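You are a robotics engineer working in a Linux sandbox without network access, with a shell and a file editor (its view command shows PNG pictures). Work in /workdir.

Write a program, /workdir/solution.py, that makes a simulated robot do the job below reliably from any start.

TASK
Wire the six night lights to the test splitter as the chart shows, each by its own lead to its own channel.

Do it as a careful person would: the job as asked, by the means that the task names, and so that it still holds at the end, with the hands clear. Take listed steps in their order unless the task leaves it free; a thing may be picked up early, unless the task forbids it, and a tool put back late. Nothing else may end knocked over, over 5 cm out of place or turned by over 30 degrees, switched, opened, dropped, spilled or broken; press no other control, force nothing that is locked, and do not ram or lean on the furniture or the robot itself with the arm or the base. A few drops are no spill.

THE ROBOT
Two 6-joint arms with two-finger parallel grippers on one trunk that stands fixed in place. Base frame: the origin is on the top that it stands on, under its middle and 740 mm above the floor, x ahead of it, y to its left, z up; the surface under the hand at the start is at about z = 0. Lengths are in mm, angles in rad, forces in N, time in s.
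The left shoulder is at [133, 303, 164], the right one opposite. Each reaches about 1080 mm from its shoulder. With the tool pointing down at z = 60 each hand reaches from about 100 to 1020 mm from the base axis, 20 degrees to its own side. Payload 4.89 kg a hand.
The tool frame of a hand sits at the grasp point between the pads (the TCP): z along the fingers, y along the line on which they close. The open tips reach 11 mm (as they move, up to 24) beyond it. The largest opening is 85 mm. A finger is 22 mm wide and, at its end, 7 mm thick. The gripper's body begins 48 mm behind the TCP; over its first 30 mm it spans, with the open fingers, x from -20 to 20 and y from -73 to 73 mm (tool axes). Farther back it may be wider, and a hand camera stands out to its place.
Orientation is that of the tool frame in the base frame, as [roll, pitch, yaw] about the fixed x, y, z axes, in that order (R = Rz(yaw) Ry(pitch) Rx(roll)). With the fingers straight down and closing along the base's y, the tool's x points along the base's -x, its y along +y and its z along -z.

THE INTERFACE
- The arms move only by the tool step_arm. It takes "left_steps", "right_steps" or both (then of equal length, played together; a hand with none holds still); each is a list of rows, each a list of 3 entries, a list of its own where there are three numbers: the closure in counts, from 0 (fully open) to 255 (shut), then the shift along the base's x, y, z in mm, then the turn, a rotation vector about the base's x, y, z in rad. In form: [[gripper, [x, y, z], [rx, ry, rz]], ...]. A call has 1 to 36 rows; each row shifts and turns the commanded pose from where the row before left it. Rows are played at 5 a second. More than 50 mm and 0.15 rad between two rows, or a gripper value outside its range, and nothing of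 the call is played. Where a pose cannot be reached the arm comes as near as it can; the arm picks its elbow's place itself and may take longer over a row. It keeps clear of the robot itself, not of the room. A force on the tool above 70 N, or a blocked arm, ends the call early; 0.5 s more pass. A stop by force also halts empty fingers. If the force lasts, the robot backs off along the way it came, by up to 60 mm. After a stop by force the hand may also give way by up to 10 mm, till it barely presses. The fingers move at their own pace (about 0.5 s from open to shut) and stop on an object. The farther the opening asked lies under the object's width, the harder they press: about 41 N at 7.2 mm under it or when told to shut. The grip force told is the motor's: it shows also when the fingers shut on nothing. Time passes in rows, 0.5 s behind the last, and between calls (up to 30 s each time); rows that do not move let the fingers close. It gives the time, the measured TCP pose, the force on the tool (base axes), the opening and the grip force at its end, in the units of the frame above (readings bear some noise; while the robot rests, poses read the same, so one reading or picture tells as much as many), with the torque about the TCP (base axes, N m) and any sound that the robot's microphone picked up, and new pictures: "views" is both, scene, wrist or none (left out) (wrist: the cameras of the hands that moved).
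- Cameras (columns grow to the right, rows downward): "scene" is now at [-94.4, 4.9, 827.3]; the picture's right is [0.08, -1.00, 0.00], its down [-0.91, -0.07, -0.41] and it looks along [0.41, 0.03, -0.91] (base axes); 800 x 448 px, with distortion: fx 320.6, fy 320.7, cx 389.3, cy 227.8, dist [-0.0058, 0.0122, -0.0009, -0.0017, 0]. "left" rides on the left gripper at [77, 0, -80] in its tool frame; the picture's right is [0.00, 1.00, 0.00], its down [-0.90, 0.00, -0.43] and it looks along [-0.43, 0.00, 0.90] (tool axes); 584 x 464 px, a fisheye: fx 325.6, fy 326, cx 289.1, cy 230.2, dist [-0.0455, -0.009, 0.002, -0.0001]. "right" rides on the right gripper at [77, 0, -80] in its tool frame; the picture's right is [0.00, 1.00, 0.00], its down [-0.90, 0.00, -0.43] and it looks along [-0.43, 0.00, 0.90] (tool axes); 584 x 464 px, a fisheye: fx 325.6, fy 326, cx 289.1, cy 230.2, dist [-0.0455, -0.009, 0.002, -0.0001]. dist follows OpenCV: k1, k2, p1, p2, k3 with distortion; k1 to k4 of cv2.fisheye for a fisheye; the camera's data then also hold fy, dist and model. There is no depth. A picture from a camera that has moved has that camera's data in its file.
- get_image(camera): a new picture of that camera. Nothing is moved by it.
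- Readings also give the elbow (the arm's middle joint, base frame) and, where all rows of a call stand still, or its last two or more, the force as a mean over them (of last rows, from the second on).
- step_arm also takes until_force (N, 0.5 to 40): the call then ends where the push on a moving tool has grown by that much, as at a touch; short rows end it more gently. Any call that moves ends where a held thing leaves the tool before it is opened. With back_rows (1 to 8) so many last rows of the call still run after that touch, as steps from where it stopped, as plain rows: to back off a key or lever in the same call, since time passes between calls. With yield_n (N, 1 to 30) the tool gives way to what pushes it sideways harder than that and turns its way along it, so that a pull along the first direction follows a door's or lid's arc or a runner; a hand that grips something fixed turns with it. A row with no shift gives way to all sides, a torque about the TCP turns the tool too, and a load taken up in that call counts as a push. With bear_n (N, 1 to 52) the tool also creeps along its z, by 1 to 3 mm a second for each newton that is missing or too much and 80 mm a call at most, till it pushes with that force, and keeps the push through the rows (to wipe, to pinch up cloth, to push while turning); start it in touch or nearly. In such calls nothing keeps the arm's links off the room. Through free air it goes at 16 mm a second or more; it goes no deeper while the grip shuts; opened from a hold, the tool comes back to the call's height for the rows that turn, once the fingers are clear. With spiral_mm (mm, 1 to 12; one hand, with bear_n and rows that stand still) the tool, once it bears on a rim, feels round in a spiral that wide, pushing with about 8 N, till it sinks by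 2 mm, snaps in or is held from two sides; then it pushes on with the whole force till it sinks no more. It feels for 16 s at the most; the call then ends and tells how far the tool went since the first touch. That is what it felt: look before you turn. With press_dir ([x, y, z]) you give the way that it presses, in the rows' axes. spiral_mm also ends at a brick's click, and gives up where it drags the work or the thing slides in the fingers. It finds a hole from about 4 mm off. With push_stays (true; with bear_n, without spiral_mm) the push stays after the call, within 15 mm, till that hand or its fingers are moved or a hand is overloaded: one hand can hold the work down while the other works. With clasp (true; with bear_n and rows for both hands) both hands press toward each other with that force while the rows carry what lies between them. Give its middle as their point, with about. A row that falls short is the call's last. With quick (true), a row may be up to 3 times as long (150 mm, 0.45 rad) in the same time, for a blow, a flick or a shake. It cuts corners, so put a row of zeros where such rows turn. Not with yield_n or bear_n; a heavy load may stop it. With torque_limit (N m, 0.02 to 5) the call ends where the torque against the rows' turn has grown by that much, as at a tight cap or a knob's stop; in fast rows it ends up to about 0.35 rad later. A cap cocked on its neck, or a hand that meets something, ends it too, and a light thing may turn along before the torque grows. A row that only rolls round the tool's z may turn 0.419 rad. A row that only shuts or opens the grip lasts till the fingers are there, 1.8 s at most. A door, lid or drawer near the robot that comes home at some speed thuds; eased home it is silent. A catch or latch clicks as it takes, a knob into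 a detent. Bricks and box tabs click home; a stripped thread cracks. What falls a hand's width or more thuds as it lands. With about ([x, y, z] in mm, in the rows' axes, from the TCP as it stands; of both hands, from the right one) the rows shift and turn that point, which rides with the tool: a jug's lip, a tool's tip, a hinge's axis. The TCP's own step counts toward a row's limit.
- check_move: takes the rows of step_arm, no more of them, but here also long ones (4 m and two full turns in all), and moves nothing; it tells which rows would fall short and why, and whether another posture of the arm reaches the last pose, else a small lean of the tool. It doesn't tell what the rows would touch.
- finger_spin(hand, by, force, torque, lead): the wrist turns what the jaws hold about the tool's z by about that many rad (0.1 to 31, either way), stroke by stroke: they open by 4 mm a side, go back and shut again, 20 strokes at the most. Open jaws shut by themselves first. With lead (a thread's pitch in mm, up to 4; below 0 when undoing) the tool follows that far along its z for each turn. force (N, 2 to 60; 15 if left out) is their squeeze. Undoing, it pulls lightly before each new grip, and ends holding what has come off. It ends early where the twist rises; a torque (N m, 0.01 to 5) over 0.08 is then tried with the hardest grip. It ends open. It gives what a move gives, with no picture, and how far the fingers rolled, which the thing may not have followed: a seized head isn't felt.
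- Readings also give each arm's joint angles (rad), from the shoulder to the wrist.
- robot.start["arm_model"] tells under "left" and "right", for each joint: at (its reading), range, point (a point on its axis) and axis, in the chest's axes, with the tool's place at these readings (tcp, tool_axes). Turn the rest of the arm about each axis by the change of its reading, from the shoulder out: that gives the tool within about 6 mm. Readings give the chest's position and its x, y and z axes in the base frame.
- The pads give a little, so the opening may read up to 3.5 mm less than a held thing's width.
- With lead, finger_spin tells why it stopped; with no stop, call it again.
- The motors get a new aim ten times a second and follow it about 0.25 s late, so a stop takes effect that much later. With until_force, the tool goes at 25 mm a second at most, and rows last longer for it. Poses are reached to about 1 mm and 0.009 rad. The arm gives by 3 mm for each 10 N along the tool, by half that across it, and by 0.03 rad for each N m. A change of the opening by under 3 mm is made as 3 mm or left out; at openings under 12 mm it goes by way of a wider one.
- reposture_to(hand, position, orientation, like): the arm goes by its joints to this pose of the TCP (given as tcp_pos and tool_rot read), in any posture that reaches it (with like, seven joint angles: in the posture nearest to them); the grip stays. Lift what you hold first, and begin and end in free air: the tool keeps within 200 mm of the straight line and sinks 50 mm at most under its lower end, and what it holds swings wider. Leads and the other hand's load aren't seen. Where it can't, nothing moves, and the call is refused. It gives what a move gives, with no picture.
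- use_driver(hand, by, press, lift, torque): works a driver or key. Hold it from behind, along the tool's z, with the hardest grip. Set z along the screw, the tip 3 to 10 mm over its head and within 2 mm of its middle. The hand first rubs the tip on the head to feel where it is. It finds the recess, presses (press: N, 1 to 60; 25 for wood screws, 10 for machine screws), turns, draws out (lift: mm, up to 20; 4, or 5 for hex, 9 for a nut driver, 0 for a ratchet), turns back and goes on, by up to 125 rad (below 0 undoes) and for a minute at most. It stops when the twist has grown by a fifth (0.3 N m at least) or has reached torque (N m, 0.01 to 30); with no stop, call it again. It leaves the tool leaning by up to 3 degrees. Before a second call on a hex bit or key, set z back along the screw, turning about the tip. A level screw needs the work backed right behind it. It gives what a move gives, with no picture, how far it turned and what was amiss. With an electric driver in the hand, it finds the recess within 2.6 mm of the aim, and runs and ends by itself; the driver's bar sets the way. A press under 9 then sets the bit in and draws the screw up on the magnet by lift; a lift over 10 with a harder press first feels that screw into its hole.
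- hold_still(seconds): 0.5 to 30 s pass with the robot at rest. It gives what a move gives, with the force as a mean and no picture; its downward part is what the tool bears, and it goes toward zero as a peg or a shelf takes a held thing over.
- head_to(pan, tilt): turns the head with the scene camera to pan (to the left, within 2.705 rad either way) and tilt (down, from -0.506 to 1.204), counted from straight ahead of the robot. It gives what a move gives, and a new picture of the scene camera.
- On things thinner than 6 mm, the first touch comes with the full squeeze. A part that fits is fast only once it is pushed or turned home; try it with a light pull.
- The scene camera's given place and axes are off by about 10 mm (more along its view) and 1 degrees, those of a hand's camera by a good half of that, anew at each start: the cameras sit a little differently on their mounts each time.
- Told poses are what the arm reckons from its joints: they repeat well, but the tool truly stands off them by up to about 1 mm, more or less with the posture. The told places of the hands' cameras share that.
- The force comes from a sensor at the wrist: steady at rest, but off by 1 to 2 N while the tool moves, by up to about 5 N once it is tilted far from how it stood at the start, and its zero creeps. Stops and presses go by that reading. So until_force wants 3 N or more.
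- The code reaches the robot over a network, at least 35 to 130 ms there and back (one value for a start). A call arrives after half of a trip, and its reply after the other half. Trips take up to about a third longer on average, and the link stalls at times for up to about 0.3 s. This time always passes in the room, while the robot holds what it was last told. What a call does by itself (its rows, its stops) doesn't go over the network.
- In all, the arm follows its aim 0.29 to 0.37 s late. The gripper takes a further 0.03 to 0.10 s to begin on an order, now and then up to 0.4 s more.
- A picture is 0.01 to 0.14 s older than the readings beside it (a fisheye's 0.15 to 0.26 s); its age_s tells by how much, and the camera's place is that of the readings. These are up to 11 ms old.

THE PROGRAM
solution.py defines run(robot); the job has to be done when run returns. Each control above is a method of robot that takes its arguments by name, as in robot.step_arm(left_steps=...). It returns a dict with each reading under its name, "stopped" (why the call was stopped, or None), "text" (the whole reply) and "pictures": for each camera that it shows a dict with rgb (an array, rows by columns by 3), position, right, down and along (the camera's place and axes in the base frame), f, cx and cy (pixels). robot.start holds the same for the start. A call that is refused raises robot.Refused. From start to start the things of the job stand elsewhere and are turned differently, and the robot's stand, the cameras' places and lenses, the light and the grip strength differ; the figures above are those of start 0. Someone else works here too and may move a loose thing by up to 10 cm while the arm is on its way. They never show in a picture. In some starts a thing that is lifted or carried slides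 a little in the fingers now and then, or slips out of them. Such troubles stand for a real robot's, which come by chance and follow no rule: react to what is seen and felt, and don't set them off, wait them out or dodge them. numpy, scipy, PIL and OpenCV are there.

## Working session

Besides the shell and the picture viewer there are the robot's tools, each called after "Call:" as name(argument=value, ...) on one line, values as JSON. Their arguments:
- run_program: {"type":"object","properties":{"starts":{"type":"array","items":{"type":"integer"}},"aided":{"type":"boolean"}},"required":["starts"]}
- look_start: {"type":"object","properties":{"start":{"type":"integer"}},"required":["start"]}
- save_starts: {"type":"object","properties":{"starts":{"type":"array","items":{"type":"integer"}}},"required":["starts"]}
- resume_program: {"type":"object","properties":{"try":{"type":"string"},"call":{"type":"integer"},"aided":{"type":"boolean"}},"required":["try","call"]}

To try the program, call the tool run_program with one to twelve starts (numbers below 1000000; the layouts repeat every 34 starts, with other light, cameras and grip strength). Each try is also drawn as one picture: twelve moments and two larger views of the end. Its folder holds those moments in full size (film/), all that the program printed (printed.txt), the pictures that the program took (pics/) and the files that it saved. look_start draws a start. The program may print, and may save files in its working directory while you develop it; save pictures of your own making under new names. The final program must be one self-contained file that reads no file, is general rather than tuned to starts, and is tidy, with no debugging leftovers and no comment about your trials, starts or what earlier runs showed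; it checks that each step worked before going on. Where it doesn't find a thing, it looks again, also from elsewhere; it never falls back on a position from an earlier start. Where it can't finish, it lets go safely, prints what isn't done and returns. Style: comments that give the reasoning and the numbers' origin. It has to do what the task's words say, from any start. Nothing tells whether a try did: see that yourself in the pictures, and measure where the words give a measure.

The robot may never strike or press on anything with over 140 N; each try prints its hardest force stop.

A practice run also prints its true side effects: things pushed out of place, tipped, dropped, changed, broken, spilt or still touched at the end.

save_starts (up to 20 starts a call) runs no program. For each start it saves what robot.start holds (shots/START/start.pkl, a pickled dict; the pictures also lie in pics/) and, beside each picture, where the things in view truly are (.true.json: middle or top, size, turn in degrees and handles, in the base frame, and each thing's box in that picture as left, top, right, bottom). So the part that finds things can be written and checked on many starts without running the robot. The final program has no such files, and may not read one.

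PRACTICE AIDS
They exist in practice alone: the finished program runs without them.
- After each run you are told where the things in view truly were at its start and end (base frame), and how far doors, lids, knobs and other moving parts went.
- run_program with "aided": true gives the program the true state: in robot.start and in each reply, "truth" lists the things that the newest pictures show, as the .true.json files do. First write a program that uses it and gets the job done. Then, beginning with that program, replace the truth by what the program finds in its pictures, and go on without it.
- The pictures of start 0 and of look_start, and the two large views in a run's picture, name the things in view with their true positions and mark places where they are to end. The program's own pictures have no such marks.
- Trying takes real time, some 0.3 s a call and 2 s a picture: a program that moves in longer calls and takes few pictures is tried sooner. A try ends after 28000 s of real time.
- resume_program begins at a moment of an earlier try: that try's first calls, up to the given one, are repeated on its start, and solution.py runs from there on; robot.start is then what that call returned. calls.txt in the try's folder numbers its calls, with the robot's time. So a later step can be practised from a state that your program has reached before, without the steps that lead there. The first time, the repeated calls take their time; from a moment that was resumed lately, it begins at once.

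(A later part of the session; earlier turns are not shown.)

```bash
cd /workdir && cat src/p_job.py src/z_dev.py
```

```text
STAGE_GAP = 12.0           # from this far off, the socket shows past the held plug's tip
# Aims about a socket's middle (sideways, up).  The arm lands about 0.5 mm off, anew each time; a
# flat plug finds its way from 1 mm sideways and 1.5 mm in height; one that has slid hangs low.
SEARCH = ((0, 0), (0, 0), (0, 1.8), (0, -1.8), (1.2, 0), (-1.2, 0), (0, 3.6))
MAX_STEPS = 48             # twelve do the job if nothing is in the way


class Job:
    def __init__(self, robot):
        self.robot = robot
        self.arms = [Arm(robot, "left"), Arm(robot, "right")]
        self.bench, self.rail, self.focus = None, None, -70.0     # focus: the u at which the work goes on
        self.presses, self.inspected = collections.Counter(), False

    def give_way_to(self, arm):
        for other in self.arms:
            if other is not arm:
                other.park()

    def look_from(self, arm, target):
        """Take this arm's open hand to a pose for a picture; None if it can't go."""
        self.give_way_to(arm)
        way = arm.way_to(target)
        if not arm.can_reach(*way):
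            return None
        arm.set_opening(FULL_OPENING)
        arm.parked = False
        arm.move(*way, look=True)
        return arm.view()

    def get_bearings(self):
        """Read the chart and find the rail with the head, then measure the rail with a hand."""
        for arm in self.arms:
            arm.park()
        chart = None
        for pan, tilt in ((0.45, 1.05), (0.0, 1.05), (0.8, 0.95), (-0.4, 1.05)):
            view = View(self.robot.head_to(pan=pan, tilt=tilt)["pictures"]["scene"])
            rough = find_rail(view)
            chart = chart or read_chart(view, rough)
            if not chart:
                continue
            # Leaning back, the hand sees the sockets past its fingertips from well before the face.
            for u, arm in itertools.product((0, -90, -180, 120), self.arms[::-1]):
                target = pose(rough.point(u, 70, 115), rough.yaw, np.radians(20))
                close = arm.may_reach(target, 10) and self.look_from(arm, target)
                self.rail = close and fit_rail(close, rough)
                if self.rail:
                    self.bench = Bench(self.arms, self.rail, chart)
                    return
        raise Setback("the rail and its chart weren't found")

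    def scan(self, arm, target):
        """Bring the mat up to date from this pose; False if the arm can't go there."""
        view = arm.may_reach(target) and self.look_from(arm, target)
        if view:
            self.bench.mat = Mat(view, self.rail, arm.finger_tips(), self.bench.mat)
        return bool(view)

    def survey(self, colours, most):
        """Look from high up, from the focus outward, till a plug of each of these leads is known."""
        stations = [(abs(u - self.focus) + 500 * arm.parked + 2 * (d - 100), arm,
                     pose(self.rail.point(u, d, 280), self.rail.yaw, np.radians(-15)))
                    for u, d in ((-200, 100), (-70, 100), (70, 100), (220, 100), (-150, 220), (150, 220))
                    for arm in self.arms]
        for _, arm, target in sorted(stations, key=lambda station: station[0]):
            if self.scan(arm, target):
                for colour in colours:
                    self.bench.plugs[colour] = self.bench.find_plugs(colour) or self.bench.plugs[colour]
                most -= 1
                if most == 0 or all(self.bench.plugs[colour] for colour in colours):
                    return

    def plan(self, colour, loyalty):
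        """The best hold on this lead that its arm really reaches, with the way on from there.

        loyalty favours the hold that the hand is over already.
        """
        bench, failed = self.bench, []

        @functools.cache
        def tracks(arm, socket):
            """A lead is laid whenever its other plug is loose."""
            far = sum(bench.chart[colour]) - socket
            return None if far in bench.seated else bench.tracks(arm, colour, socket_pose(self.rail, socket, 0.0), far)

        def cost(hold):
            laid = None if hold.socket is None else tracks(hold.arm, hold.socket)
            laying = 0 if laid is None else min([track.cost - 4 for track in laid[:1]] + [15])
            return hold.cost + laying - loyalty * hold.is_under_hand()

        for hold in sorted(bench.holds(colour), key=cost):
            if len(failed) < 40 and not any(map(hold.is_like, failed)):
                if self.find_way(hold, hold.socket is not None and tracks(hold.arm, hold.socket) or []):
                    return hold
                failed.append(hold)
        raise Setback(f"no hold on the {colour} lead is in reach")

    def find_way(self, hold, tracks):
        """Settle the hold's way to its socket, by one of these tracks if possible, or to a free place."""
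        arm, bench, tilt = hold.arm, self.bench, hold.pose[4]
        self.give_way_to(arm)
        taking = [*arm.way_to(hold.hover), hold.pose, at_height(hold.pose, CARRY_Z)]
        if not arm.can_reach(*taking):
            return False
        if hold.socket is None:
            far = bench.socket(hold.colour, "flat" if hold.plug and hold.plug.kind == "round" else "round")
            choices = [([end], track) for end in bench.free_places(hold)[:9:2]
                       for track in bench.tracks(arm, hold.colour, end, far)[:1] + [None]]
            choices.sort(key=lambda choice: choice[1] is None)
        else:
            gap = STAGE_GAP + TIP_END - BODY_HALF + norm(hold.point - hold.plug.centre)
            ends = [socket_pose(self.rail, hold.socket, tilt, gap) for gap in (gap, -6)]
            choices = [(ends, track) for track in tracks[:6] + [None]]
        for ends, track in choices:
            arrival = at_height(ends[0], CARRY_Z - 10)
            if track:
                lift = [arm.within_reach(at_height(hold.pose, z)) for z in (220, 350, HANG_Z)] + track.poses(arm)[:1]
            else:                                 # a leaning hand passes its own base best upright
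                middle = (arm.unwind(taking[-1]) + arm.unwind(arrival)) / 2
                lift = [arm.within_reach(middle * [1, 1, 1, 1, 0])] if tilt else []
            if arm.can_reach(*taking, *lift, *(track.poses(arm)[2::2] if track else []), arrival, *ends):
                hold.lift, hold.track, hold.end = lift, track, ends[-1]
                return True
        return False

    def close_in(self, colour):
        """Someone may move a lead meanwhile, so a hold on it counts only once seen from right over it."""
        bench = self.bench
        if not bench.plugs[colour]:
            self.survey([colour], 4)
        hold = self.plan(colour, 0)
        for look in range(5):
            if hold.socket in bench.seated:
                self.look_from(hold.arm, hold.hover)
                return hold
            if not self.scan(hold.arm, hold.hover):
                break
            self.focus = self.rail.local(hold.point)[0]
            bench.plugs[colour] = bench.find_plugs(colour)
            if hold.plug and not bench.plugs[colour]:
                self.survey([colour], 3)
            hold = self.plan(colour, 2 + 4 * look)
            if hold.is_under_hand():
                return hold
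        raise Setback(f"no hold on the {colour} lead was confirmed")

    def advance(self, hold):
        """One step on a lead: put a plug in, or lay the lead where that can be done."""
        arm, bench, refuge = hold.arm, self.bench, hold.pose
        self.take(hold)
        # The tip in the tool frame.  Closing has put it midway between the pads.
        tip = hold.plug and arm.axes.inv().apply(hold.plug.centre + TIP_END * heading(hold.plug.yaw) - arm.point)
        bench.forget(hold.colour)
        try:
            if hold.socket in bench.seated:
                refuge = (bench.free_places(hold) or [refuge])[0]
                self.pull_out(hold)
            arm.move(at_height(arm.pose(), CARRY_Z), *hold.lift, step=35)
            if hold.track:
                self.check_grip(hold)
                bench.landings[hold.colour].append(hold.track.points[-1])
                self.focus = self.rail.local(hold.track.points[-1])[0]
                arm.move(*hold.track.poses(arm)[1:], step=30)
            if hold.socket is None:
                self.set_down(arm, hold.end)
            else:
                self.plug_in(hold, tip * [1, 0, 1])
        except Setback:
            if arm.width > EMPTY and hold.socket not in bench.seated:
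                self.set_down(arm, refuge)
            raise

    def take(self, hold):
        arm = hold.arm
        arm.set_opening(hold.opening)
        # The fingers narrow on the way.  Cords may hang in the air up to the sockets' height.
        arm.move(at_height(hold.pose, HOVER_Z - 20), at_height(hold.pose, hold.pose[2] + 26), step=20)
        arm.feel(hold.pose, 6, 5)
        if arm.point[2] > hold.pose[2] + 3.5:
            raise Setback("a finger came down on something")
        arm.work_fingers(0, look=True)
        self.check_grip(hold)

    @staticmethod
    def check_grip(hold):
        if not hold.is_held():
            raise Setback(f"the fingers are {hold.arm.width} mm apart, not on the {hold.colour} lead")

    def pull_out(self, hold):
        arm, pops = hold.arm, hold.arm.heard["pop"]
        self.bench.fast.discard(hold.socket)
        arm.move(arm.shifted(-20 * heading(self.rail.yaw)), step=5)
        self.check_grip(hold)
        self.bench.seated.remove(hold.socket)
        arm.heard["pop"] = pops

    def set_down(self, arm, target):
        arm.rise(CARRY_Z - 10)
        arm.move(at_height(target, CARRY_Z - 10), at_height(target, target[2] + 20), step=35)
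        arm.feel(target, 5, 5)
        self.let_go(arm)

    @staticmethod
    def let_go(arm):
        """Open by 2.5 mm a side, which the next plug in the splitter leaves room for, and rise."""
        if arm.grip > 220:
            arm.work_fingers(max(arm.width + 5.5, 14))
        arm.rise(HOVER_Z)

    def plug_in(self, hold, tip):
        """Push the held plug in till it snaps, and let go.  If it won't go in, the hand ends clear of the socket."""
        arm, rail, ahead, snaps = hold.arm, self.rail, heading(self.rail.yaw), hold.arm.heard["snap"]

        def tip_at(point):
            return pose(point - tool_axes(rail.yaw, hold.pose[4]).apply(tip), rail.yaw, hold.pose[4])

        def depth():
            return (arm.point + arm.axes.apply(tip) - mouth) @ ahead

        def push(force, **options):
            arm.feel(arm.shifted(max(15 - depth(), 8) * ahead), force, 1.5, **options)
            return arm.heard["snap"] > snaps

        def is_in_mouth():
            """The socket then keeps the tip from moving sideways."""
            before = arm.pose()
            caught = arm.feel(arm.shifted(3 * beside(rail.yaw)), 4, 0.6)
            arm.move(before)
            return caught

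        mouth = rail.point(SOCKET_U[hold.socket], 0, SOCKET_Z)
        stage = tip_at(mouth - STAGE_GAP * ahead)
        # Coming straight down close to the face, the fingers stay inside the neighbours' cords.
        arm.move(at_height(stage, stage[2] + 28), step=35)
        self.check_grip(hold)
        if arm.feel(stage, 8, 5, look=True) and arm.point[2] > stage[2] + 3:
            raise Setback("something lies before the socket")
        seen = find_socket(arm.view(), rail, hold.socket, 6)
        mouth = mouth if seen is None else seen
        for side, up in SEARCH:
            self.check_grip(hold)
            aim = tip_at(mouth + side * beside(rail.yaw) + up * UP - 5 * ahead)
            if arm.feel(aim, 6, 3):               # a finger has met the next plug's shoulder: go over it
                arm.move(arm.shifted(-2 * ahead), arm.shifted(10 * UP - 2 * ahead), at_height(aim, aim[2] + 10), step=8)
                arm.feel(aim, 8, 3)
            # Giving way sideways finds the mouth, but under a hard push it would cock the plug.
            home = push(12, yield_n=2) or push(19) or depth() > 1.5 and push(27)
            if home or depth() > 0 and is_in_mouth():
                if home or push(40):
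                    self.bench.fast.add(hold.socket)
                self.bench.seated.add(hold.socket)
                self.inspected = False
                self.let_go(arm)
                return
            arm.move(arm.shifted(-max(depth() + 8, 2) * ahead), step=8)
        raise Setback(f"the {hold.colour} {hold.plug.kind} plug didn't go in")

    def press_home(self, socket):
        """Push on the shoulders of a plug in doubt, where the pads can't slide; that also tells if it is there."""
        bench, rail = self.bench, self.rail
        self.presses[socket] += 1
        # The pads' front edge is 5 mm farther from the face than a held body would be.
        behind, past = (socket_pose(rail, socket, 0.0, 2 * BODY_HALF + out - 5) for out in (10, -9))
        arm = next((arm for arm in self.by_turn() if serves(arm, rail, socket)
                    and self.look_from(arm, at_height(behind, HOVER_Z))), None)
        if arm is None:
            raise Setback("a plug in doubt is out of reach")
        snaps = arm.heard["snap"]
        arm.set_opening(20)
        arm.move(at_height(behind, HOVER_Z - 20), at_height(behind, behind[2] + 26), step=20)
        if arm.feel(behind, 6, 5) and arm.point[2] > behind[2] + 2:
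            raise Setback("a finger came down on something")
        arm.work_fingers(7)                       # wider than the cord, narrower than either body
        for force in (27, 40):
            touched = arm.feel(past, force, 1.5)
            out = rail.local(arm.point)[1] - FINGER_HALF - 2 * BODY_HALF
            if not touched or out < -5:
                bench.seated.remove(socket)
            elif arm.heard["snap"] > snaps or out < 1.5:
                bench.fast.add(socket)
            if socket in bench.fast or socket not in bench.seated:
                break
        arm.move(arm.shifted(-4 * heading(rail.yaw)), step=4)
        self.let_go(arm)
        if socket in bench.seated - bench.fast:   # it is jammed: begin anew
            self.advance(bench.seated_hold(arm, socket, out=out))

    def by_turn(self):
        """The arms, the one at work first."""
        return sorted(self.arms, key=lambda arm: arm.parked)

    def inspect(self):
        """Look down on the sockets.  A plug that doesn't show is in doubt; after a pop that this
        doesn't explain, all are."""
        bench, missing = self.bench, set()
        for u in sorted((LIGHT_U[1], 0, LIGHT_U[4]), key=lambda u: u * np.sign(-self.focus)):
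            near = {socket for socket in bench.seated if abs(SOCKET_U[socket] - u) < 100}
            station = pose(self.rail.point(u, -10, 200), self.rail.yaw, np.radians(-15))
            if near and any(self.scan(arm, station) for arm in self.by_turn()):
                missing |= {socket for socket in near if bench.mat.filled(bench.colours[socket], socket) < 0.3}
        popped = sum(arm.heard.pop("pop", 0) for arm in self.arms)
        bench.fast -= bench.seated if popped > len(missing) else missing
        self.inspected = True

    def wire(self):
        """One step on the lead whose turn it is."""
        bench, hold = self.bench, None
        self.survey(bench.unfinished(), 3)
        colour = bench.next_lead()
        try:
            hold = self.close_in(colour)
            self.advance(hold)
        except Setback:
            bench.misses[colour].append(hold and hold.point)
            raise

    def step(self):
        """Do what is most pressing; False when nothing is left."""
        bench = self.bench
        doubtful = bench and [socket for socket in bench.seated - bench.fast if self.presses[socket] < 3]
        if not bench:
            self.get_bearings()
        elif doubtful:
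            self.press_home(doubtful[0])
        elif any(arm.heard["pop"] for arm in self.arms) or not (bench.unfinished() or self.inspected):
            self.inspect()
        elif bench.unfinished():
            self.wire()
        else:
            return False
        return True

    def free_hands(self):
        for arm in self.arms:
            try:
                self.let_go(arm)
            except Setback as setback:
                print(f"The {arm.hand} hand isn't clear: {setback}.")

    def report(self):
        if not self.bench:
            print("Not done: no lead is wired.")
            return
        left = [f"the {colour} lead's {kind} plug" for colour, sockets in self.bench.chart.items()
                for kind, socket in zip(KINDS, sockets) if socket not in self.bench.fast]
        print(f"Not done: {', '.join(left)}." if left else "All six lights are wired.")


def run(robot):
    job = Job(robot)
    for _ in range(MAX_STEPS):
        try:
            if not job.step():
                break
        except Setback as setback:
            print(f"Trying again: {setback}.")
            job.free_hands()
    job.report()


# ---------------------------------------------------------------- development wrapper
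import sys as _sys, time as _time, re as _re, pickle as _pickle, traceback as _tb, builtins as _bi
_log = open('log.txt', 'w'); _T = {}; _clock = [0.0]; _n = [0]
np.set_printoptions(precision=2, suppress=True, linewidth=220)
def _L(*a): _bi.print(*a, file=_log, flush=True)
def print(*a, **k): _L('PRINT', *a); _bi.print(f'{_clock[0]:.0f}s', *a, **k)
def _fmt(x):
    if isinstance(x, Hold): return f"<{x.arm.hand} {x.colour} {x.plug.kind if x.plug else 'cord'} ->{x.socket} at {x.pose[:3].round(1)} yaw {np.degrees(x.pose[3]):.0f} tilt {np.degrees(x.pose[4]):.0f} open {x.opening} shift {(x.point-x.plug.centre)@heading(x.plug.yaw) if x.plug else 0:.1f} cost {x.cost:.1f}" + (f" land {x.track.points[-1][:2].round()} tc{x.track.cost:.1f}" if x.track else '') + '>'
    if isinstance(x, Plug):
        t = _T.get(f'{x.colour} {x.kind} plug'); e = ''
        if t:
            d = x.centre - t['centre']; y = np.radians(t['yaw'] - 90); e = f" err[{d@heading(y):.1f},{d@beside(y):.1f},{np.degrees(wrap(x.yaw-y)):.0f}] z{t['centre'][2]:.0f}"
        return f"<{x.colour} {x.kind} {x.centre[:2].round()} {np.degrees(x.yaw):.0f} s{x.score:.2f}{e}>"
    if isinstance(x, Rail): return f'Rail({x.origin[0]:.2f},{x.origin[1]:.2f},{x.yaw:.5f})'
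    if isinstance(x, Arm): return x.hand
    if isinstance(x, (Mat, View, Job, Bench)): return ''
    if isinstance(x, (list, tuple)): return '[' + ' '.join(map(_fmt, x[:6])) + ']'
    if isinstance(x, float): return f'{x:.2f}'
    return str(x).replace('\n', '')[:200]
def _wrap(owner, name, args=True):
    f = owner[name] if isinstance(owner, dict) else getattr(owner, name)
    def g(*a, **k):
        r = f(*a, **k); _L(f'   = {name}', ' '.join(map(_fmt, a)) if args else '', '->', _fmt(r)); return r
    if isinstance(owner, dict): owner[name] = g
    else: setattr(owner, name, g)
for _f in ('find_plugs', 'next_lead'): _wrap(Bench, _f, False)
_wrap(Job, 'plan', False); _wrap(Mat, 'filled')
class _Cap(BaseException): pass
_CAP = 900
for _f in ('find_rail', 'fit_rail', 'read_chart', 'find_mount'): _wrap(globals(), _f, False)
class _Spy:
    def __init__(self, robot): self._r = robot; self.start = robot.start; self.Refused = robot.Refused
    def __getattr__(self, name):
        f = getattr(self._r, name)
        def g(**k):
            fr = _sys._getframe(1); names = []; loc = {}
            while fr and len(names) < 5:
                names.append(fr.f_code.co_name)
                for v in ('hold', 'mouth', 'tip', 'seen', 'socket'):
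                    if v in fr.f_locals and v not in loc: loc[v] = fr.f_locals[v]
                fr = fr.f_back
            if _clock[0] > _CAP: raise _Cap()
            if _MODE == 'weak' and 'push' in names and k.get('until_force', 0) > 12: k['until_force'] = 12
            r = f(**k); _n[0] += 1; _clock[0] = r.get('clock', _clock[0])
            for t in r.get('truth') or []: _T[t['name']] = t
            who = '<'.join(n for n in names if n not in ('play', 'g', 'step', 'wire', 'run', '_run', 'advance', '<genexpr>', '<module>', '_run_code', '_run_module_as_main'))
            if name == 'check_move':
                if 'fall short' in r['text']: _L(f'#{_n[0]} check', who, _re.search(r'\(row.*?;', r['text'] + '(row ?;').group(0))
                return r
            h = 'left' if 'left_steps' in k else 'right'
            p = np.array(r[h + '_tcp_pos']); R = Rotation.from_euler('xyz', r[h + '_tool_rot'])
            s = f"#{_n[0]} {_clock[0]:.1f}s {who} {h[0]} {p} F{np.array(r[h+'_ft_force'])} w{r[h+'_width']}"
            if 'until_force' in k: s += f" uf{k['until_force']}"
            if r.get('stopped'): s += ' STOP' + ('' if 'as much as was asked' in r['stopped'] else ' !!' + r['stopped'])
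            if 'out of reach' in r['text']: s += ' !!REACH ' + _re.search('out of reach.*', r['text']).group(0)[40:]
            if r.get('heard'): s += f" HEARD {r['heard']}"
            if 'mouth' in loc and loc.get('tip') is not None and loc['mouth'] is not None and norm(p - loc['mouth']) < 80:
                s += f" tip{p + R.apply(loc['tip']) - loc['mouth']} rot{np.degrees((R * tool_axes(0, loc['hold'].pose[4]).inv()).as_rotvec()).round(1)}"
            if r.get('pictures'):
                s += ' PIC'
                if loc.get('hold') and loc['hold'].plug and r[h + '_width'] < 30:
                    pl = loc['hold'].plug; t = next((t for t in r.get('truth') or [] if t['name'] == f'{pl.colour} {pl.kind} plug'), None)
                    if t: s += f" inhand{R.inv().apply(t['centre'] - p).round(1)} tilt{t['tilt']}"
            _L(s); return r
        return g
_fs = find_socket
def find_socket(view, rail, socket, reach):
    r = _fs(view, rail, socket, reach)
    if reach > 4:
        st = np.arange(-reach, reach, FACE_STEP)
        _L('   = find_socket', socket, None if r is None else (r - rail.point(SOCKET_U[socket], 0, SOCKET_Z))[:2], round(float(face_match(view, rail, SOCKET_U[socket] + st, SOCKET_Z + st, socket < 6).max()), 2))
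    return r
_run = run
_MODES = {561.6: 'weak', 467.8: 'weak', 557.8: 'yank'}; _MODE = None
_step = Job.step; _done = []
def _devstep(job):
    b = job.bench
    if _MODE == 'yank' and b and len(b.fast) == 4 and not _done:
        _done.append(1); s = min(b.fast); arm = next(a for a in job.by_turn() if serves(a, job.rail, s))
        h = b.seated_hold(arm, s); job.look_from(arm, h.hover); job.take(h); arm.move(arm.shifted(-40 * heading(job.rail.yaw)), step=5); job.let_go(arm); print('yanked', s)
    return _step(job)
Job.step = _devstep
def run(robot):
    global _MODE, _CAP
    _MODE = _MODES.get(robot.start['right_tcp_pos'][0]); _CAP = 400 if _MODE == 'weak' else _CAP
    try: _run(_Spy(robot))
    except _Cap: print('CAP')
    except Exception: _L(_tb.format_exc()); raise
```

```bash
cd /workdir && cat src/f_mat.py src/d_sockets.py; cat tools/sum.py; for s in 25 4; do echo "== $s"; python3 tools/sum.py 014_start$s; done
```

```text
MAT_U, MAT_D = np.arange(-450.0, 530.0), np.arange(0.0, 440.0)    # all that a lead can be pushed to
PLUG_Z = 6.0              # the axis of a plug that lies on the table
# What a lead adds to the mat's log(red / green) and log(blue / green); shadows change neither.
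TINTS = {"red": (0.75, -0.12), "yellow": (0.22, -0.8), "green": (-0.45, -0.45), "blue": (-0.27, 0.35)}


def ramp(values, low, high):
    return np.clip((values - low) / (high - low), 0, 1)


def cells(rail, points):
    """Points as (column, row) of the unrolled mat."""
    u, d = rail.local(points)
    return np.stack([u - MAT_U[0], d - MAT_D[0]], -1)


def paint(canvas, corners):
    """Fill the convex hull of some (column, row) points, to a sixteenth of a pixel."""
    hull = cv2.convexHull(np.round(np.asarray(corners) * 16).astype(np.int32))
    return cv2.fillConvexPoly(canvas, hull, 1, cv2.LINE_8, 4)


def prism(centre, yaw, back, front, width, height, rounded):
    """The corners of a level box or cylinder that runs from back to front along yaw."""
    angles = np.arange(12) * np.pi / 6
    ring = np.stack([np.cos(angles), np.sin(angles)], 1) if rounded else np.array([[1, 1], [1, -1], [-1, -1], [-1, 1]])
    ring = ring[:, :1] * beside(yaw) * width / 2 + ring[:, 1:] * UP * height / 2
    return centre + np.concatenate([ring + back * heading(yaw), ring + front * heading(yaw)])


def plug_parts(kind, centre, yaw):
    """Body, sleeve with the cord's first 5 mm, and metal tip."""
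    rounded = kind == "round"
    return (prism(centre, yaw, -BODY_HALF, BODY_HALF, PLUG_WIDTH[kind], PLUG_HEIGHT[kind], rounded),
            np.concatenate([prism(centre, yaw, -BODY_HALF, -BODY_HALF, 8, 8, True),
                            prism(centre, yaw, SLEEVE_END - 5, SLEEVE_END, 4, 4, True)]),
            prism(centre, yaw, BODY_HALF, TIP_END, *((5.5, 5.5) if rounded else (13, 5)), rounded))


class Plug:
    def __init__(self, colour, kind, centre, yaw, score):
        self.colour, self.kind, self.centre, self.yaw, self.score = colour, kind, centre, yaw, score


class Mat:
    """The table before the rail as one hand picture shows it, unrolled at 1 mm a pixel.

    shares[colour] tells how much of each pixel is that lead.  What the picture doesn't show is
    taken from an earlier mat, if one is given.
    """

    def __init__(self, view, rail, finger_tips, earlier=None):
        self.view, self.rail = view, rail
        points = rail.point(MAT_U[None], MAT_D[:, None], PLUG_Z)
        pixels = view.project(points)
        tips = view.project(finger_tips)
        between = np.abs(pixels[..., 0] - tips[:, 0].mean()) < 0.36 * np.ptp(tips[:, 0])
        self.seen = ((pixels > 2).all(-1) & (pixels[..., 0] < view.rgb.shape[1] - 3)
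                     & (norm(pixels - view.centre) < 0.94 * view.focus[0])       # the fisheye's bright circle
                     & (pixels[..., 1] < tips[:, 1].min() - 5 + 90 * between)
                     & (norm(points - view.position) < 1.9 * view.position[2])   # steeper than 32 degrees
                     & (MAT_D[:, None] > 5))
        planes = log_colour(sample(view.rgb, pixels))
        coarse, known = planes[::4, ::4], self.seen[::4, ::4, None].astype(np.float32)
        filler = ndimage.gaussian_filter(coarse * known, (6, 6, 0)) / (ndimage.gaussian_filter(known, (6, 6, 0)) + 1e-9)
        # Over 52 mm, three plugs' widths, the median is the bare mat with its shadows.
        bare = cv2.resize(ndimage.median_filter(np.where(known, coarse, filler), (13, 13, 1)), self.seen.shape[::-1])
        light, tint = (planes - bare)[..., 0], (planes - bare)[..., 1:]
        strength = norm(tint)
        self.shares = {}
        for colour, typical in TINTS.items():
            along = tint @ typical / norm(typical)
            self.shares[colour] = ramp(along / norm(typical), 0.2, 0.6) * ramp(along / (strength + 1e-6), 0.8, 0.9)
        # Black and white are greys: a little warmer than the bluish mat, and darker or lighter.
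        grey = 1 - ramp(cv2.dilate(strength, np.ones((3, 3))), 0.24, 0.34)
        warmth = np.clip(cv2.GaussianBlur(tint[..., 0] - tint[..., 1], (0, 0), 1.0), -0.2, 0.15)
        self.shares["black"] = grey * ramp(2 * warmth - light, 0.35, 0.7) * ramp(-light, 0.1, 0.2)
        headroom = np.clip((np.log(261) - bare[..., 0]) / 0.4, 0.4, 1)           # white clips on a bright mat
        self.shares["white"] = grey * ramp((2 * warmth + light) / headroom, 0.17, 0.37) * ramp(light, -0.08, 0.02)
        for colour, share in self.shares.items():
            self.shares[colour] = np.where(self.seen, share, earlier.shares[colour] if earlier else 0).astype(np.float32)
        self.known = self.seen | (earlier.known if earlier else False)
        # Anything under 3 mm wide is a halo or a shadow's edge, not a cord.
        self.clutter = cv2.morphologyEx(np.max(list(self.shares.values()), axis=0), cv2.MORPH_OPEN,
                                        cv2.getStructuringElement(cv2.MORPH_CROSS, (3, 3)))

    def outline(self, corners):
        """The cells in which these points of the room show."""
        return cells(self.rail, self.view.slide_to_height(corners, PLUG_Z))

    def match(self, colour, kind, centre, yaw, reach):
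        """The best fit of a plug's outline at this yaw, within reach of centre: score, place."""
        size = 36
        corner = np.floor(cells(self.rail, centre)) - size
        body, sleeve, tip = (cv2.resize(paint(np.zeros((6 * size,) * 2, np.float32), (self.outline(part) - corner) * 3 + 1),
                                        (2 * size,) * 2, interpolation=cv2.INTER_AREA)
                             for part in plug_parts(kind, centre, yaw))
        shape = np.maximum(body, sleeve)
        near = cv2.dilate(np.maximum(shape, tip), cv2.getStructuringElement(cv2.MORPH_ELLIPSE, (9, 9)))
        weights = np.where(shape > 0, 2 * shape - 1, -near)
        if colour not in TINTS:                   # the tip's metal may look black or white
            weights *= 1 - 0.9 * tip * (1 - shape)
        patch = cv2.warpAffine(self.shares[colour], np.column_stack([np.eye(2), reach - corner]),
                               (2 * (size + reach),) * 2)
        gain = cv2.matchTemplate(patch, weights, cv2.TM_CCORR)
        # What the outline holds, less what lies around it and less half of what it lacks.
        score = (gain + 0.5 * cv2.matchTemplate(patch - 1, shape, cv2.TM_CCORR)) / shape.sum()
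        row, column = np.array(ndimage.center_of_mass(np.maximum(score - score.max() + 0.03, 0))) - reach
        return score.max(), centre + column * beside(self.rail.yaw) - row * heading(self.rail.yaw)

    def plugs(self, colour, seated=()):
        """All that looks like a plug of this colour, the best first, but for those in these sockets."""
        thick = cv2.GaussianBlur(self.shares[colour], (0, 0), 5.0)
        for socket in seated:
            thick *= 1 - paint(np.zeros_like(thick), self.outline(
                prism(self.rail.point(SOCKET_U[socket], 0, SOCKET_Z), self.rail.yaw, -42, 0, 22, 14, False)))
        found = []
        while len(found) < 5 and thick.max() > 0.45:              # a cord alone reaches about 0.33
            row, column = np.unravel_index(thick.argmax(), thick.shape)
            centre = self.rail.point(MAT_U[column], MAT_D[row], PLUG_Z)
            fits = []
            for kind in PLUG_WIDTH:
                score, place, yaw = max(((*self.match(colour, kind, centre, yaw, 10), yaw)
                                         for yaw in np.radians(np.arange(0, 360, 12))), key=lambda fit: fit[0])
                turns = yaw + np.radians(np.arange(-10, 11, 2))
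                scores = np.array([self.match(colour, kind, place, turn, 3)[0] for turn in turns])
                yaw = np.average(turns, weights=np.maximum(scores - scores.max() + 0.02, 0))
                score, place = self.match(colour, kind, place, yaw, 3)
                fits.append(Plug(colour, kind, place, wrap(yaw), score))
            found.append(max(fits, key=lambda plug: plug.score))
            cv2.circle(thick, (int(column), int(row)), 7, 0, -1)
            thick *= 1 - paint(np.zeros_like(thick), self.outline(
                prism(found[-1].centre, found[-1].yaw, SLEEVE_END, TIP_END, PLUG_WIDTH[found[-1].kind] + 4, 12, False)))
        return sorted(found, key=lambda plug: -plug.score)

    def strands(self, colour):
        """Points about 8 mm apart on the bare stretches of a cord, each with the cord's yaw there."""
        share = self.shares[colour]
        parts, _ = ndimage.label(cv2.GaussianBlur(share, (0, 0), 1.0) > 0.35)
        rows, mixed, columns = (ndimage.gaussian_filter(share, 2.0, order=order) for order in ((2, 0), (1, 1), (0, 2)))
        # A 4 mm ridge curves by -0.12 across and not at all along; a plug is flat on top.
        spread = np.hypot(columns - rows, 2 * mixed)
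        ridge = np.where((np.bincount(parts.ravel())[parts] > 150) & (parts > 0)
                         & (cv2.GaussianBlur(share, (0, 0), 5.0) < 0.4), spread - rows - columns, 0) / 2
        found = []
        while ridge.max() > 0.07 and len(found) < 60:
            row, column = np.unravel_index(ridge.argmax(), ridge.shape)
            cv2.circle(ridge, (int(column), int(row)), 8, 0, -1)
            slope = np.arctan2(2 * mixed[row, column], columns[row, column] - rows[row, column]) / 2
            found.append((self.view.slide_to_height(self.rail.point(MAT_U[column], MAT_D[row], PLUG_Z), CORD_RADIUS),
                          self.rail.yaw + np.pi / 2 + slope))
        return found

    def distance(self, colours):
        """Each cell's distance from these leads."""
        leads = np.minimum(sum(self.shares[colour] for colour in colours), self.clutter)
        return cv2.distanceTransform((leads < 0.5).astype(np.uint8), cv2.DIST_L2, 3)

    def room(self, colour):
        """Each cell's distance from the other leads; unseen ones count as half good."""
        room = self.distance(set(self.shares) - {colour})
        return np.where(self.known, room, np.minimum(room, 25))

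    def filled(self, colour, socket):
        """The share of this colour where the rear half of a plug in this socket would show."""
        points = self.rail.point(SOCKET_U[socket] + np.arange(-4, 5), np.arange(13, 25)[:, None], SOCKET_Z + 3)
        return sample(self.shares[colour], self.outline(points)).mean()

    def in_the_way(self, point, yaw, width, opening):
        """The area of lead under two fingers that come down beside a thing, and close on it."""
        along, across = np.mgrid[-FINGER_HALF - 1:FINGER_HALF + 1.1, width / 2 + 2.5:opening / 2 + FINGER_THICK + 1.1]
        return sum(np.sum(sample(self.clutter, cells(self.rail, point + along[..., None] * heading(yaw)
                                                     + side * across[..., None] * beside(yaw))) > 0.5)
                   for side in (1, -1))


FACE_STEP = 0.4           # mm a pixel when the rail's face is unrolled


def socket_pattern(flat):
    """A socket as seen from the front: a dark hole, a thin light rim, and the face around."""
    u, z = np.meshgrid(np.arange(-22, 23) if flat else np.arange(-13, 14), np.arange(-13, 14))
    u, z = np.abs(u) * FACE_STEP, np.abs(z) * FACE_STEP
    outside = np.maximum(u - 7.0, z - 3.0) if flat else np.hypot(u, z) - 3.0
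    rim, hole = np.exp(-(outside / 0.7) ** 2), np.clip(-outside / 0.8, 0, 1)
    return (rim - 0.3 * hole if flat else 0.4 * rim - hole).astype(np.float32)


def face_match(view, rail, u, z, flat):
    """How much each place of the face, on the grid u by z, looks like a socket's middle."""
    pattern = socket_pattern(flat)
    u, z = (line[0] + FACE_STEP * (np.arange(len(line) + size - 1) - size // 2)
            for line, size in ((u, pattern.shape[1]), (z, pattern.shape[0])))
    grey = view.colours(rail.point(u[None], 0, z[:, None])).mean(-1)
    return cv2.matchTemplate(grey, pattern, cv2.TM_CCOEFF_NORMED)


def find_socket(view, rail, socket, reach):
    """A socket's middle, if it shows within reach of where the rail has it."""
    steps = np.arange(-reach, reach, FACE_STEP)
    match = face_match(view, rail, SOCKET_U[socket] + steps, SOCKET_Z + steps, socket < 6)
    if match.max() < 0.6:
        return None
    row, column = ndimage.center_of_mass(np.maximum(match - 0.85 * match.max(), 0))
    on_face = rail.point(SOCKET_U[socket] + FACE_STEP * column - reach, 0, SOCKET_Z + FACE_STEP * row - reach)
    return view.slide_to_height(on_face, SOCKET_Z)


def fit_rail(view, rough):
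    """The rail to under 1 mm, from all the sockets in a hand picture; None if too few show.

    The ports alone would fit one place along as well, so a light's socket has to be among them.
    """
    u, z = np.arange(-420, 420, FACE_STEP), np.arange(SOCKET_Z - 24, SOCKET_Z + 24, FACE_STEP)
    trials = np.mgrid[-40:40:1.0, -5:5:1.0, -0.08:0.08:0.004].reshape(3, -1, 1)
    best = (-np.inf, None)
    for depth in np.arange(-50, 51, 10):
        plane = rough.moved(0, depth)
        eye_u, eye_d = plane.local(view.position)
        socket_d = trials[1] + trials[2] * SOCKET_U
        stretch = eye_d / (eye_d - socket_d)      # along the line of sight, onto the unrolled plane
        pixels = np.stack([eye_u + stretch * (trials[0] + SOCKET_U - eye_u) - u[0],
                           view.position[2] + stretch * (SOCKET_Z - view.position[2]) - z[0]], -1) / FACE_STEP
        score = sum(np.maximum(sample(face_match(view, plane, u, z, flat), pixels[:, part]) - 0.3, 0).sum(1)
                    for flat, part in ((True, slice(6)), (False, slice(6, 12))))
        if score.max() > best[0]:
            best = (score.max(), plane.moved(*trials[:, score.argmax(), 0]))
    rail = best[1]
    for reach in (3.0, 2.0):
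        found = {socket: point for socket in range(12)
                 if (point := find_socket(view, rail, socket, reach)) is not None}
        if len(found) < 5 or max(found) < 6:
            return None
        points = np.array(list(found.values()))
        weights = (150 / norm(points - view.position)[:, None]) ** 2
        rail = Rail(*least_squares(
            lambda place: (weights * (Rail(*place).point(SOCKET_U[list(found)], 0, SOCKET_Z) - points)).ravel(),
            [*rail.origin[:2], rail.yaw], loss="soft_l1", f_scale=0.3).x)
    return rail


"""sum.py run [from_s to_s]: one line per take"""
import sys,re
run=sys.argv[1];lo=float(sys.argv[2]) if len(sys.argv)>2 else 0;hi=float(sys.argv[3]) if len(sys.argv)>3 else 1e9
t=0;plan='';looks=0;cur=None;out=[]
for l in open(f'/workdir/runs/{run}/log.txt'):
    l=l.rstrip()
    m=re.match(r'#(\d+) ([\d.]+)s',l)
    if m: t=float(m.group(2));n=int(m.group(1))
    if not lo<=t<=hi: continue
    if '= plan' in l: plan=l.split('-> ',1)[1]
    if ' PIC' in l and 'look_from' in l: looks+=1
    if l.startswith('#') and 'work_fingers<take' in l:
        ih=re.search(r'w[\d.]+ PIC.*',l).group(0).replace(' PIC','')
        out.append(f"#{n} {t:.0f}s L{looks} {re.sub(r' open .* cost',' c',plan)} {ih}");looks=0
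    elif l.startswith('#') and 'push<plug_in' in l and out:
        d=re.search(r'tip\[ *(\S+)',l);out[-1]+=f" |{re.search(r'uf(\d+)',l).group(1)}:{float(d.group(1)) if d else 0:.1f}"+('*' if 'snap' in l else '')+('POP' if 'pop' in l else '')
    elif l.startswith('PRINT') or '!!' in l or ('HEARD' in l) or 'Error' in l: out.append(f'    {t:.0f}s '+l[:230])
print('\n'.join(out))
== 25
#17 43s L3 <left green flat ->3 at [321.5 657.   25.5] yaw 100 tilt 0 c 0.0 land [226. 104.] tc4.0> w16.8 |12:-0.3 |19:8.7*
#37 80s L2 <left black flat ->1 at [366.7 564.2  25.5] yaw 61 tilt 0 c 0.0 land [298. 785.] tc2.0> w17.2 inhand[-2.9 -0.1 19.5] tilt90 |12:3.7 |19:5.8 |27:8.8*
#58 118s L2 <left black round ->6 at [304.6 780.5  25.5] yaw 80 tilt 0 c 0.0> w11.6 inhand[-3.4 -0.2 19.3] tilt90 |12:3.0 |19:7.7*
#85 153s L4 <left blue flat ->0 at [366.9 183.8  25.5] yaw 105 tilt 0 c 0.0 land [293. 739.] tc2.4> w16.8 inhand[-3.2 -0.7 19.9] tilt90 |12:1.8 |19:3.6 |27:7.8*
#117 208s L8 <left blue flat ->0 at [428.2 507.7  52.5] yaw 0 tilt 0 c 9.0 land [222. 785.] tc5.5> w16.8 inhand[-2.  -0.2 19.4] tilt91
    210s #118 209.6s move<pull_out l [408.4 507.5  51.3] F[-0.1  0.6 -0.8] w16.8 HEARD pop |12:3.5 |19:5.2 |27:7.9*
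#149 263s L8 <left blue flat ->0 at [428.2 507.7  52.5] yaw 0 tilt 0 c 9.0 land [123. 793.] tc5.4> w16.8 inhand[-0.7  0.6 19.2] tilt91
    264s #150 264.5s move<pull_out l [408.7 507.6  51.3] F[-0.4  0.5  0.1] w16.8 HEARD pop |12:3.9 |19:6.3 |27:6.3
    287s #159 287.0s feel<is_in_mouth<plug_in l [429.2 507.3  52.5] F[ 7.2  0.5 -1.7] w16.8 uf4 STOP HEARD snap tip[ 9.63 -0.5  -0.17] rot[ 0.   1.1 -0.2] |40:7.2
#174 305s L2 <left green round ->11 at [224.7 137.7  25.5] yaw -94 tilt 0 c 0.0> w11.6 |12:4.7 |19:9.3*
#191 331s L2 <left blue flat ->0 at [428.2 507.7  52.5] yaw 0 tilt 0 c 9.0 land [ 82. 731.] tc9.3> w17.2 inhand[-0.5  0.6 18.2] tilt89
    333s #192 332.9s move<pull_out l [408.4 507.7  51.8] F[-0.3  0.4 -0.1] w17.2 HEARD pop |12:6.9 |19:8.5 |27:10.7
    356s #201 355.9s feel<is_in_mouth<plug_in l [431.2 507.1  52.3] F[-0.8  0.1  0.6] w16.8 uf4 STOP HEARD snap tip[12.7  -0.52 -0.33] rot[0.  1.2 0.3] |40:12.7
#216 376s L2 <left blue round ->8 at [116.1 707.   25.5] yaw 179 tilt 0 c 0.0> w12.0 inhand[-2.9  0.3 19.3] tilt90 |12:3.0 |19:4.5 |27:8.4*
#250 419s L2 <right white flat ->5 at [223.5 383.4  25.5] yaw 95 tilt 0 c 0.0> w17.2 inhand[-0.6 -0.3 19.5] tilt90 |12:3.8 |19:6.7 |27:6.7 |40:6.7
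    452s #270 451.8s feel<press_home<_devstep r [406.1 352.9  51.2] F[-23.6  -2.3  -2.5] w8.0 uf40 HEARD snap
#285 471s L3 <right white round ->10 at [271.1 408.1  25.5] yaw 126 tilt 0 c 6.0 land [ 57. 188.] tc5.5> w11.6 inhand[-2.8  0.3 19.1] tilt90
    478s #286 477.9s move r [ 98.8 188.1 479.3] F[ 0.5  0.2 -0.5] w12.0 HEARD pop |12:5.1 |19:9.0*
#331 553s L12 <left white round ->10 at [428.3 185.2  52.5] yaw 0 tilt 0 c 9.0 land [292. 457.] tc3.2> w11.6 inhand[-2.   0.3 19.2] tilt90
    555s #332 554.7s move<pull_out l [409.3 184.4  52.9] F[-0.1  0.9 -0.1] w11.6 HEARD pop |12:7.5 |19:9.6*
#362 607s L8 <left white round ->10 at [428.3 185.2  52.5] yaw 0 tilt 0 c 9.0 land [152.  82.] tc7.4> w11.6 inhand[-2.8  0.3 19.5] tilt90
    609s #363 608.6s move<pull_out l [408.9 184.1  53.2] F[ 0.4  0.9 -0.1] w11.6 HEARD pop |12:5.1 |19:9.1*
#383 643s L2 <left white flat ->5 at [ 97.8 135.8  25.5] yaw -123 tilt 0 c 0.0> w17.2 inhand[-2.1  0.3 15.3] tilt72 |12:0.5 |19:0.6 |40:1.5
#416 689s L4 <left white flat ->5 at [407.  373.   26.9] yaw 23 tilt 12 c 2.1> w16.8 inhand[-6.9  0.5 22.9] tilt87 |12:1.7 |19:5.7 |27:9.9*
#449 727s L2 <right yellow cord ->None at [180.4 285.7  22.7] yaw 88 tilt 0 c 32.0 land [250. 111.] tc3.1> w2.8
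#467 757s L2 <right yellow flat ->4 at [233.2 175.3  25.5] yaw -86 tilt 0 c 0.0 land [105. 113.] tc4.5> w17.2 inhand[-3.3 -0.6 19.2] tilt90 |12:-0.7 |19:8.0*
#488 795s L2 <right yellow round ->9 at [104.3 160.5  25.5] yaw -158 tilt 0 c 0.0> w11.6 inhand[-2.5  0.3 19.8] tilt91 |12:4.0 |19:5.3 |27:8.8*
#509 833s L2 <left red round ->7 at [174.3 673.9  25.5] yaw 120 tilt 0 c 6.0 land [ 52. 788.] tc6.9> w12.0 inhand[-3.  -0.1 19.2] tilt90 |12:5.1 |19:8.1 |27:9.7*
#530 871s L2 <left red flat ->2 at [144.9 787.1  25.5] yaw 111 tilt 0 c 0.0> w17.2 inhand[-3.9  0.4 19.4] tilt90 |12:0.0 |19:3.8 |27:6.8*
    901s PRINT CAP
== 4
    31s #10 31.3s move<park<give_way_to<look_from r [175.8 329.7 334.7] F[ 0.2  0.7 -0.1] w85.1 !!REACH rm can: row 2 (row 2: the arm would meet the other arm; short by 12.0 mm and 0.035 rad)
#24 57s L5 <left black round ->6 at [319.  510.4  25.5] yaw 109 tilt 0 c 6.0 land [244. 587.] tc7.0> w12.0 inhand[-2.7 -0.  19.2] tilt90 |12:5.5 |19:10.1*
#48 106s L4 <left green flat ->3 at [309.6 731.4  25.5] yaw 109 tilt 0 c 0.0 land [187. 127.] tc8.8> w16.8 |12:4.9 |19:9.3*
#78 161s L8 <left black round ->6 at [378.7 818.6  52.5] yaw 0 tilt 0 c 9.0 land [244. 587.] tc13.0> w12.0 inhand[-2.2 -0.3 20.7] tilt89
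    163s #79 163.1s move<pull_out l [358.3 818.1  53.3] F[ 0.2 -0.4  0.7] w12.0 HEARD pop |12:6.2 |19:10.0*
#101 203s L3 <left black flat ->1 at [236.  658.8  25.5] yaw -70 tilt 0 c 0.0> w16.8 inhand[-3.4 -0.8 20.3] tilt90 |12:4.6 |19:8.4*
#120 232s L2 <left blue flat ->0 at [330.9 296.9  26.9] yaw 88 tilt 12 c 1.0 land [244. 789.] tc2.4> w16.8 inhand[-4.6 -0.2 21.9] tilt90 |12:-0.2 |19:8.5*
#138 266s L2 <left green flat ->3 at [379.  465.1  52.5] yaw 0 tilt 0 c 9.0 land [117. 151.] tc13.2> w16.8
    268s #139 268.0s move<pull_out l [359.3 464.7  52.5] F[ 0.4 -0.2  0.5] w16.8 HEARD pop |12:6.2 |19:10.1*
#159 305s L2 <left blue round ->8 at [221.3 847.8  25.5] yaw 82 tilt 0 c 0.0> w12.0 inhand[-2.5  0.3 20.3] tilt90 |12:6.5 |19:9.7*
#180 343s L2 <left green flat ->3 at [379.  465.1  52.5] yaw 0 tilt 0 c 9.0 land [243. 193.] tc16.6> w16.8
    345s #181 345.0s move<pull_out l [358.9 465.7  52.3] F[ 0.2 -0.6  0.3] w16.8 HEARD pop |12:7.5 |19:10.0*
#199 379s L2 <left green flat ->3 at [379.  465.1  52.5] yaw 0 tilt 0 c 9.0 land [ 44. 216.] tc13.9> w17.2
    380s #200 380.4s move<pull_out l [359.8 465.1  52.5] F[ 0.2 -0.9  0.5] w17.2 HEARD pop |12:6.4 |19:10.1*
#228 448s L3 <left green flat ->3 at [379.  465.1  52.5] yaw 0 tilt 0 c 11.0 land [187. 127.] tc17.0> w17.2
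    450s #229 449.6s move<pull_out l [359.9 464.9  52.2] F[-0.2 -0.8 -0.2] w17.2 HEARD pop |12:7.9 |19:10.2*
#249 487s L2 <left green round ->11 at [172.8 176.5  25.5] yaw -103 tilt 0 c 0.0> w12.0 |12:8.1 |19:10.9*
#282 537s L3 <right yellow flat ->4 at [175.9 296.2  26.9] yaw 121 tilt 12 c 1.0 land [249. 126.] tc2.8> w16.8 inhand[-2.6  0.  22.2] tilt90 |12:4.8 |19:8.9*
#302 574s L2 <right yellow round ->9 at [232.9 148.7  25.5] yaw -83 tilt 0 c 0.0> w12.0 inhand[-2.9 -0.3 20. ] tilt90 |12:5.4 |19:8.9*
#335 605s L2 <right white cord ->None at [234.  442.9  24.3] yaw 109 tilt 24 c 32.2> w2.1
#353 627s L2 <right white round ->10 at [264.3 188.3  25.5] yaw 4 tilt 0 c 6.0 land [ 21. 149.] tc4.5> w11.5 inhand[-2.1 -0.3 19.9] tilt90 |12:9.7*
#375 660s L3 <right white round ->10 at [379.2 235.6  52.5] yaw 0 tilt 0 c 9.0 land [102. 132.] tc7.4> w11.5 inhand[-1.8 -0.2 19.1] tilt91
    662s #376 662.2s move<pull_out r [359.2 236.3  52.7] F[-0.1 -0.1 -0.4] w11.5 HEARD pop |12:9.6*
#394 693s L2 <right white round ->10 at [379.2 235.6  52.5] yaw 0 tilt 0 c 9.0 land [-13. 169.] tc11.1> w11.5 inhand[-1.9  0.2 19.6] tilt90
    695s #395 694.6s move<pull_out r [358.9 235.5  52.2] F[-0.4  0.1  0.2] w11.5 HEARD pop |12:9.8*
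    722s #408 722.1s move<park<give_way_to<look_from r [175.3 331.3 336.8] F[-1.2  0.3 -1.4] w85.1 !!REACH rm can: row 2 (row 2: the arm would meet the other arm; short by 10.0 mm and 0.017 rad)
#426 755s L8 <left white round ->10 at [379.2 235.6  52.5] yaw 0 tilt 0 c 9.0 land [  8. 238.] tc10.9> w11.5 inhand[-1.9  0.3 19.6] tilt90
    757s #427 757.1s move<pull_out l [358.8 235.3  52.2] F[ 0.9 -1.4  0.2] w11.5 HEARD pop |12:10.2*
#447 802s L2 <right white flat ->5 at [ 50.7 233.2  25.5] yaw 164 tilt 0 c 0.0> w16.8 inhand[ 1.5  0.3 19.3] tilt90 |12:8.2 |19:8.3 |27:12.8*
#469 840s L2 <left red flat ->2 at [ 53.5 725.   25.5] yaw 83 tilt 0 c 0.0 land [243. 768.] tc2.0> w16.8 inhand[-2.   0.1 19.2] tilt90 |12:5.1 |19:6.0 |27:9.8*
#490 878s L2 <left red round ->7 at [218.4 746.5  25.5] yaw 81 tilt 0 c 0.0> w11.5 inhand[-2.1  0.4 19. ] tilt90 |12:5.4 |19:9.7*
    900s PRINT CAP
```

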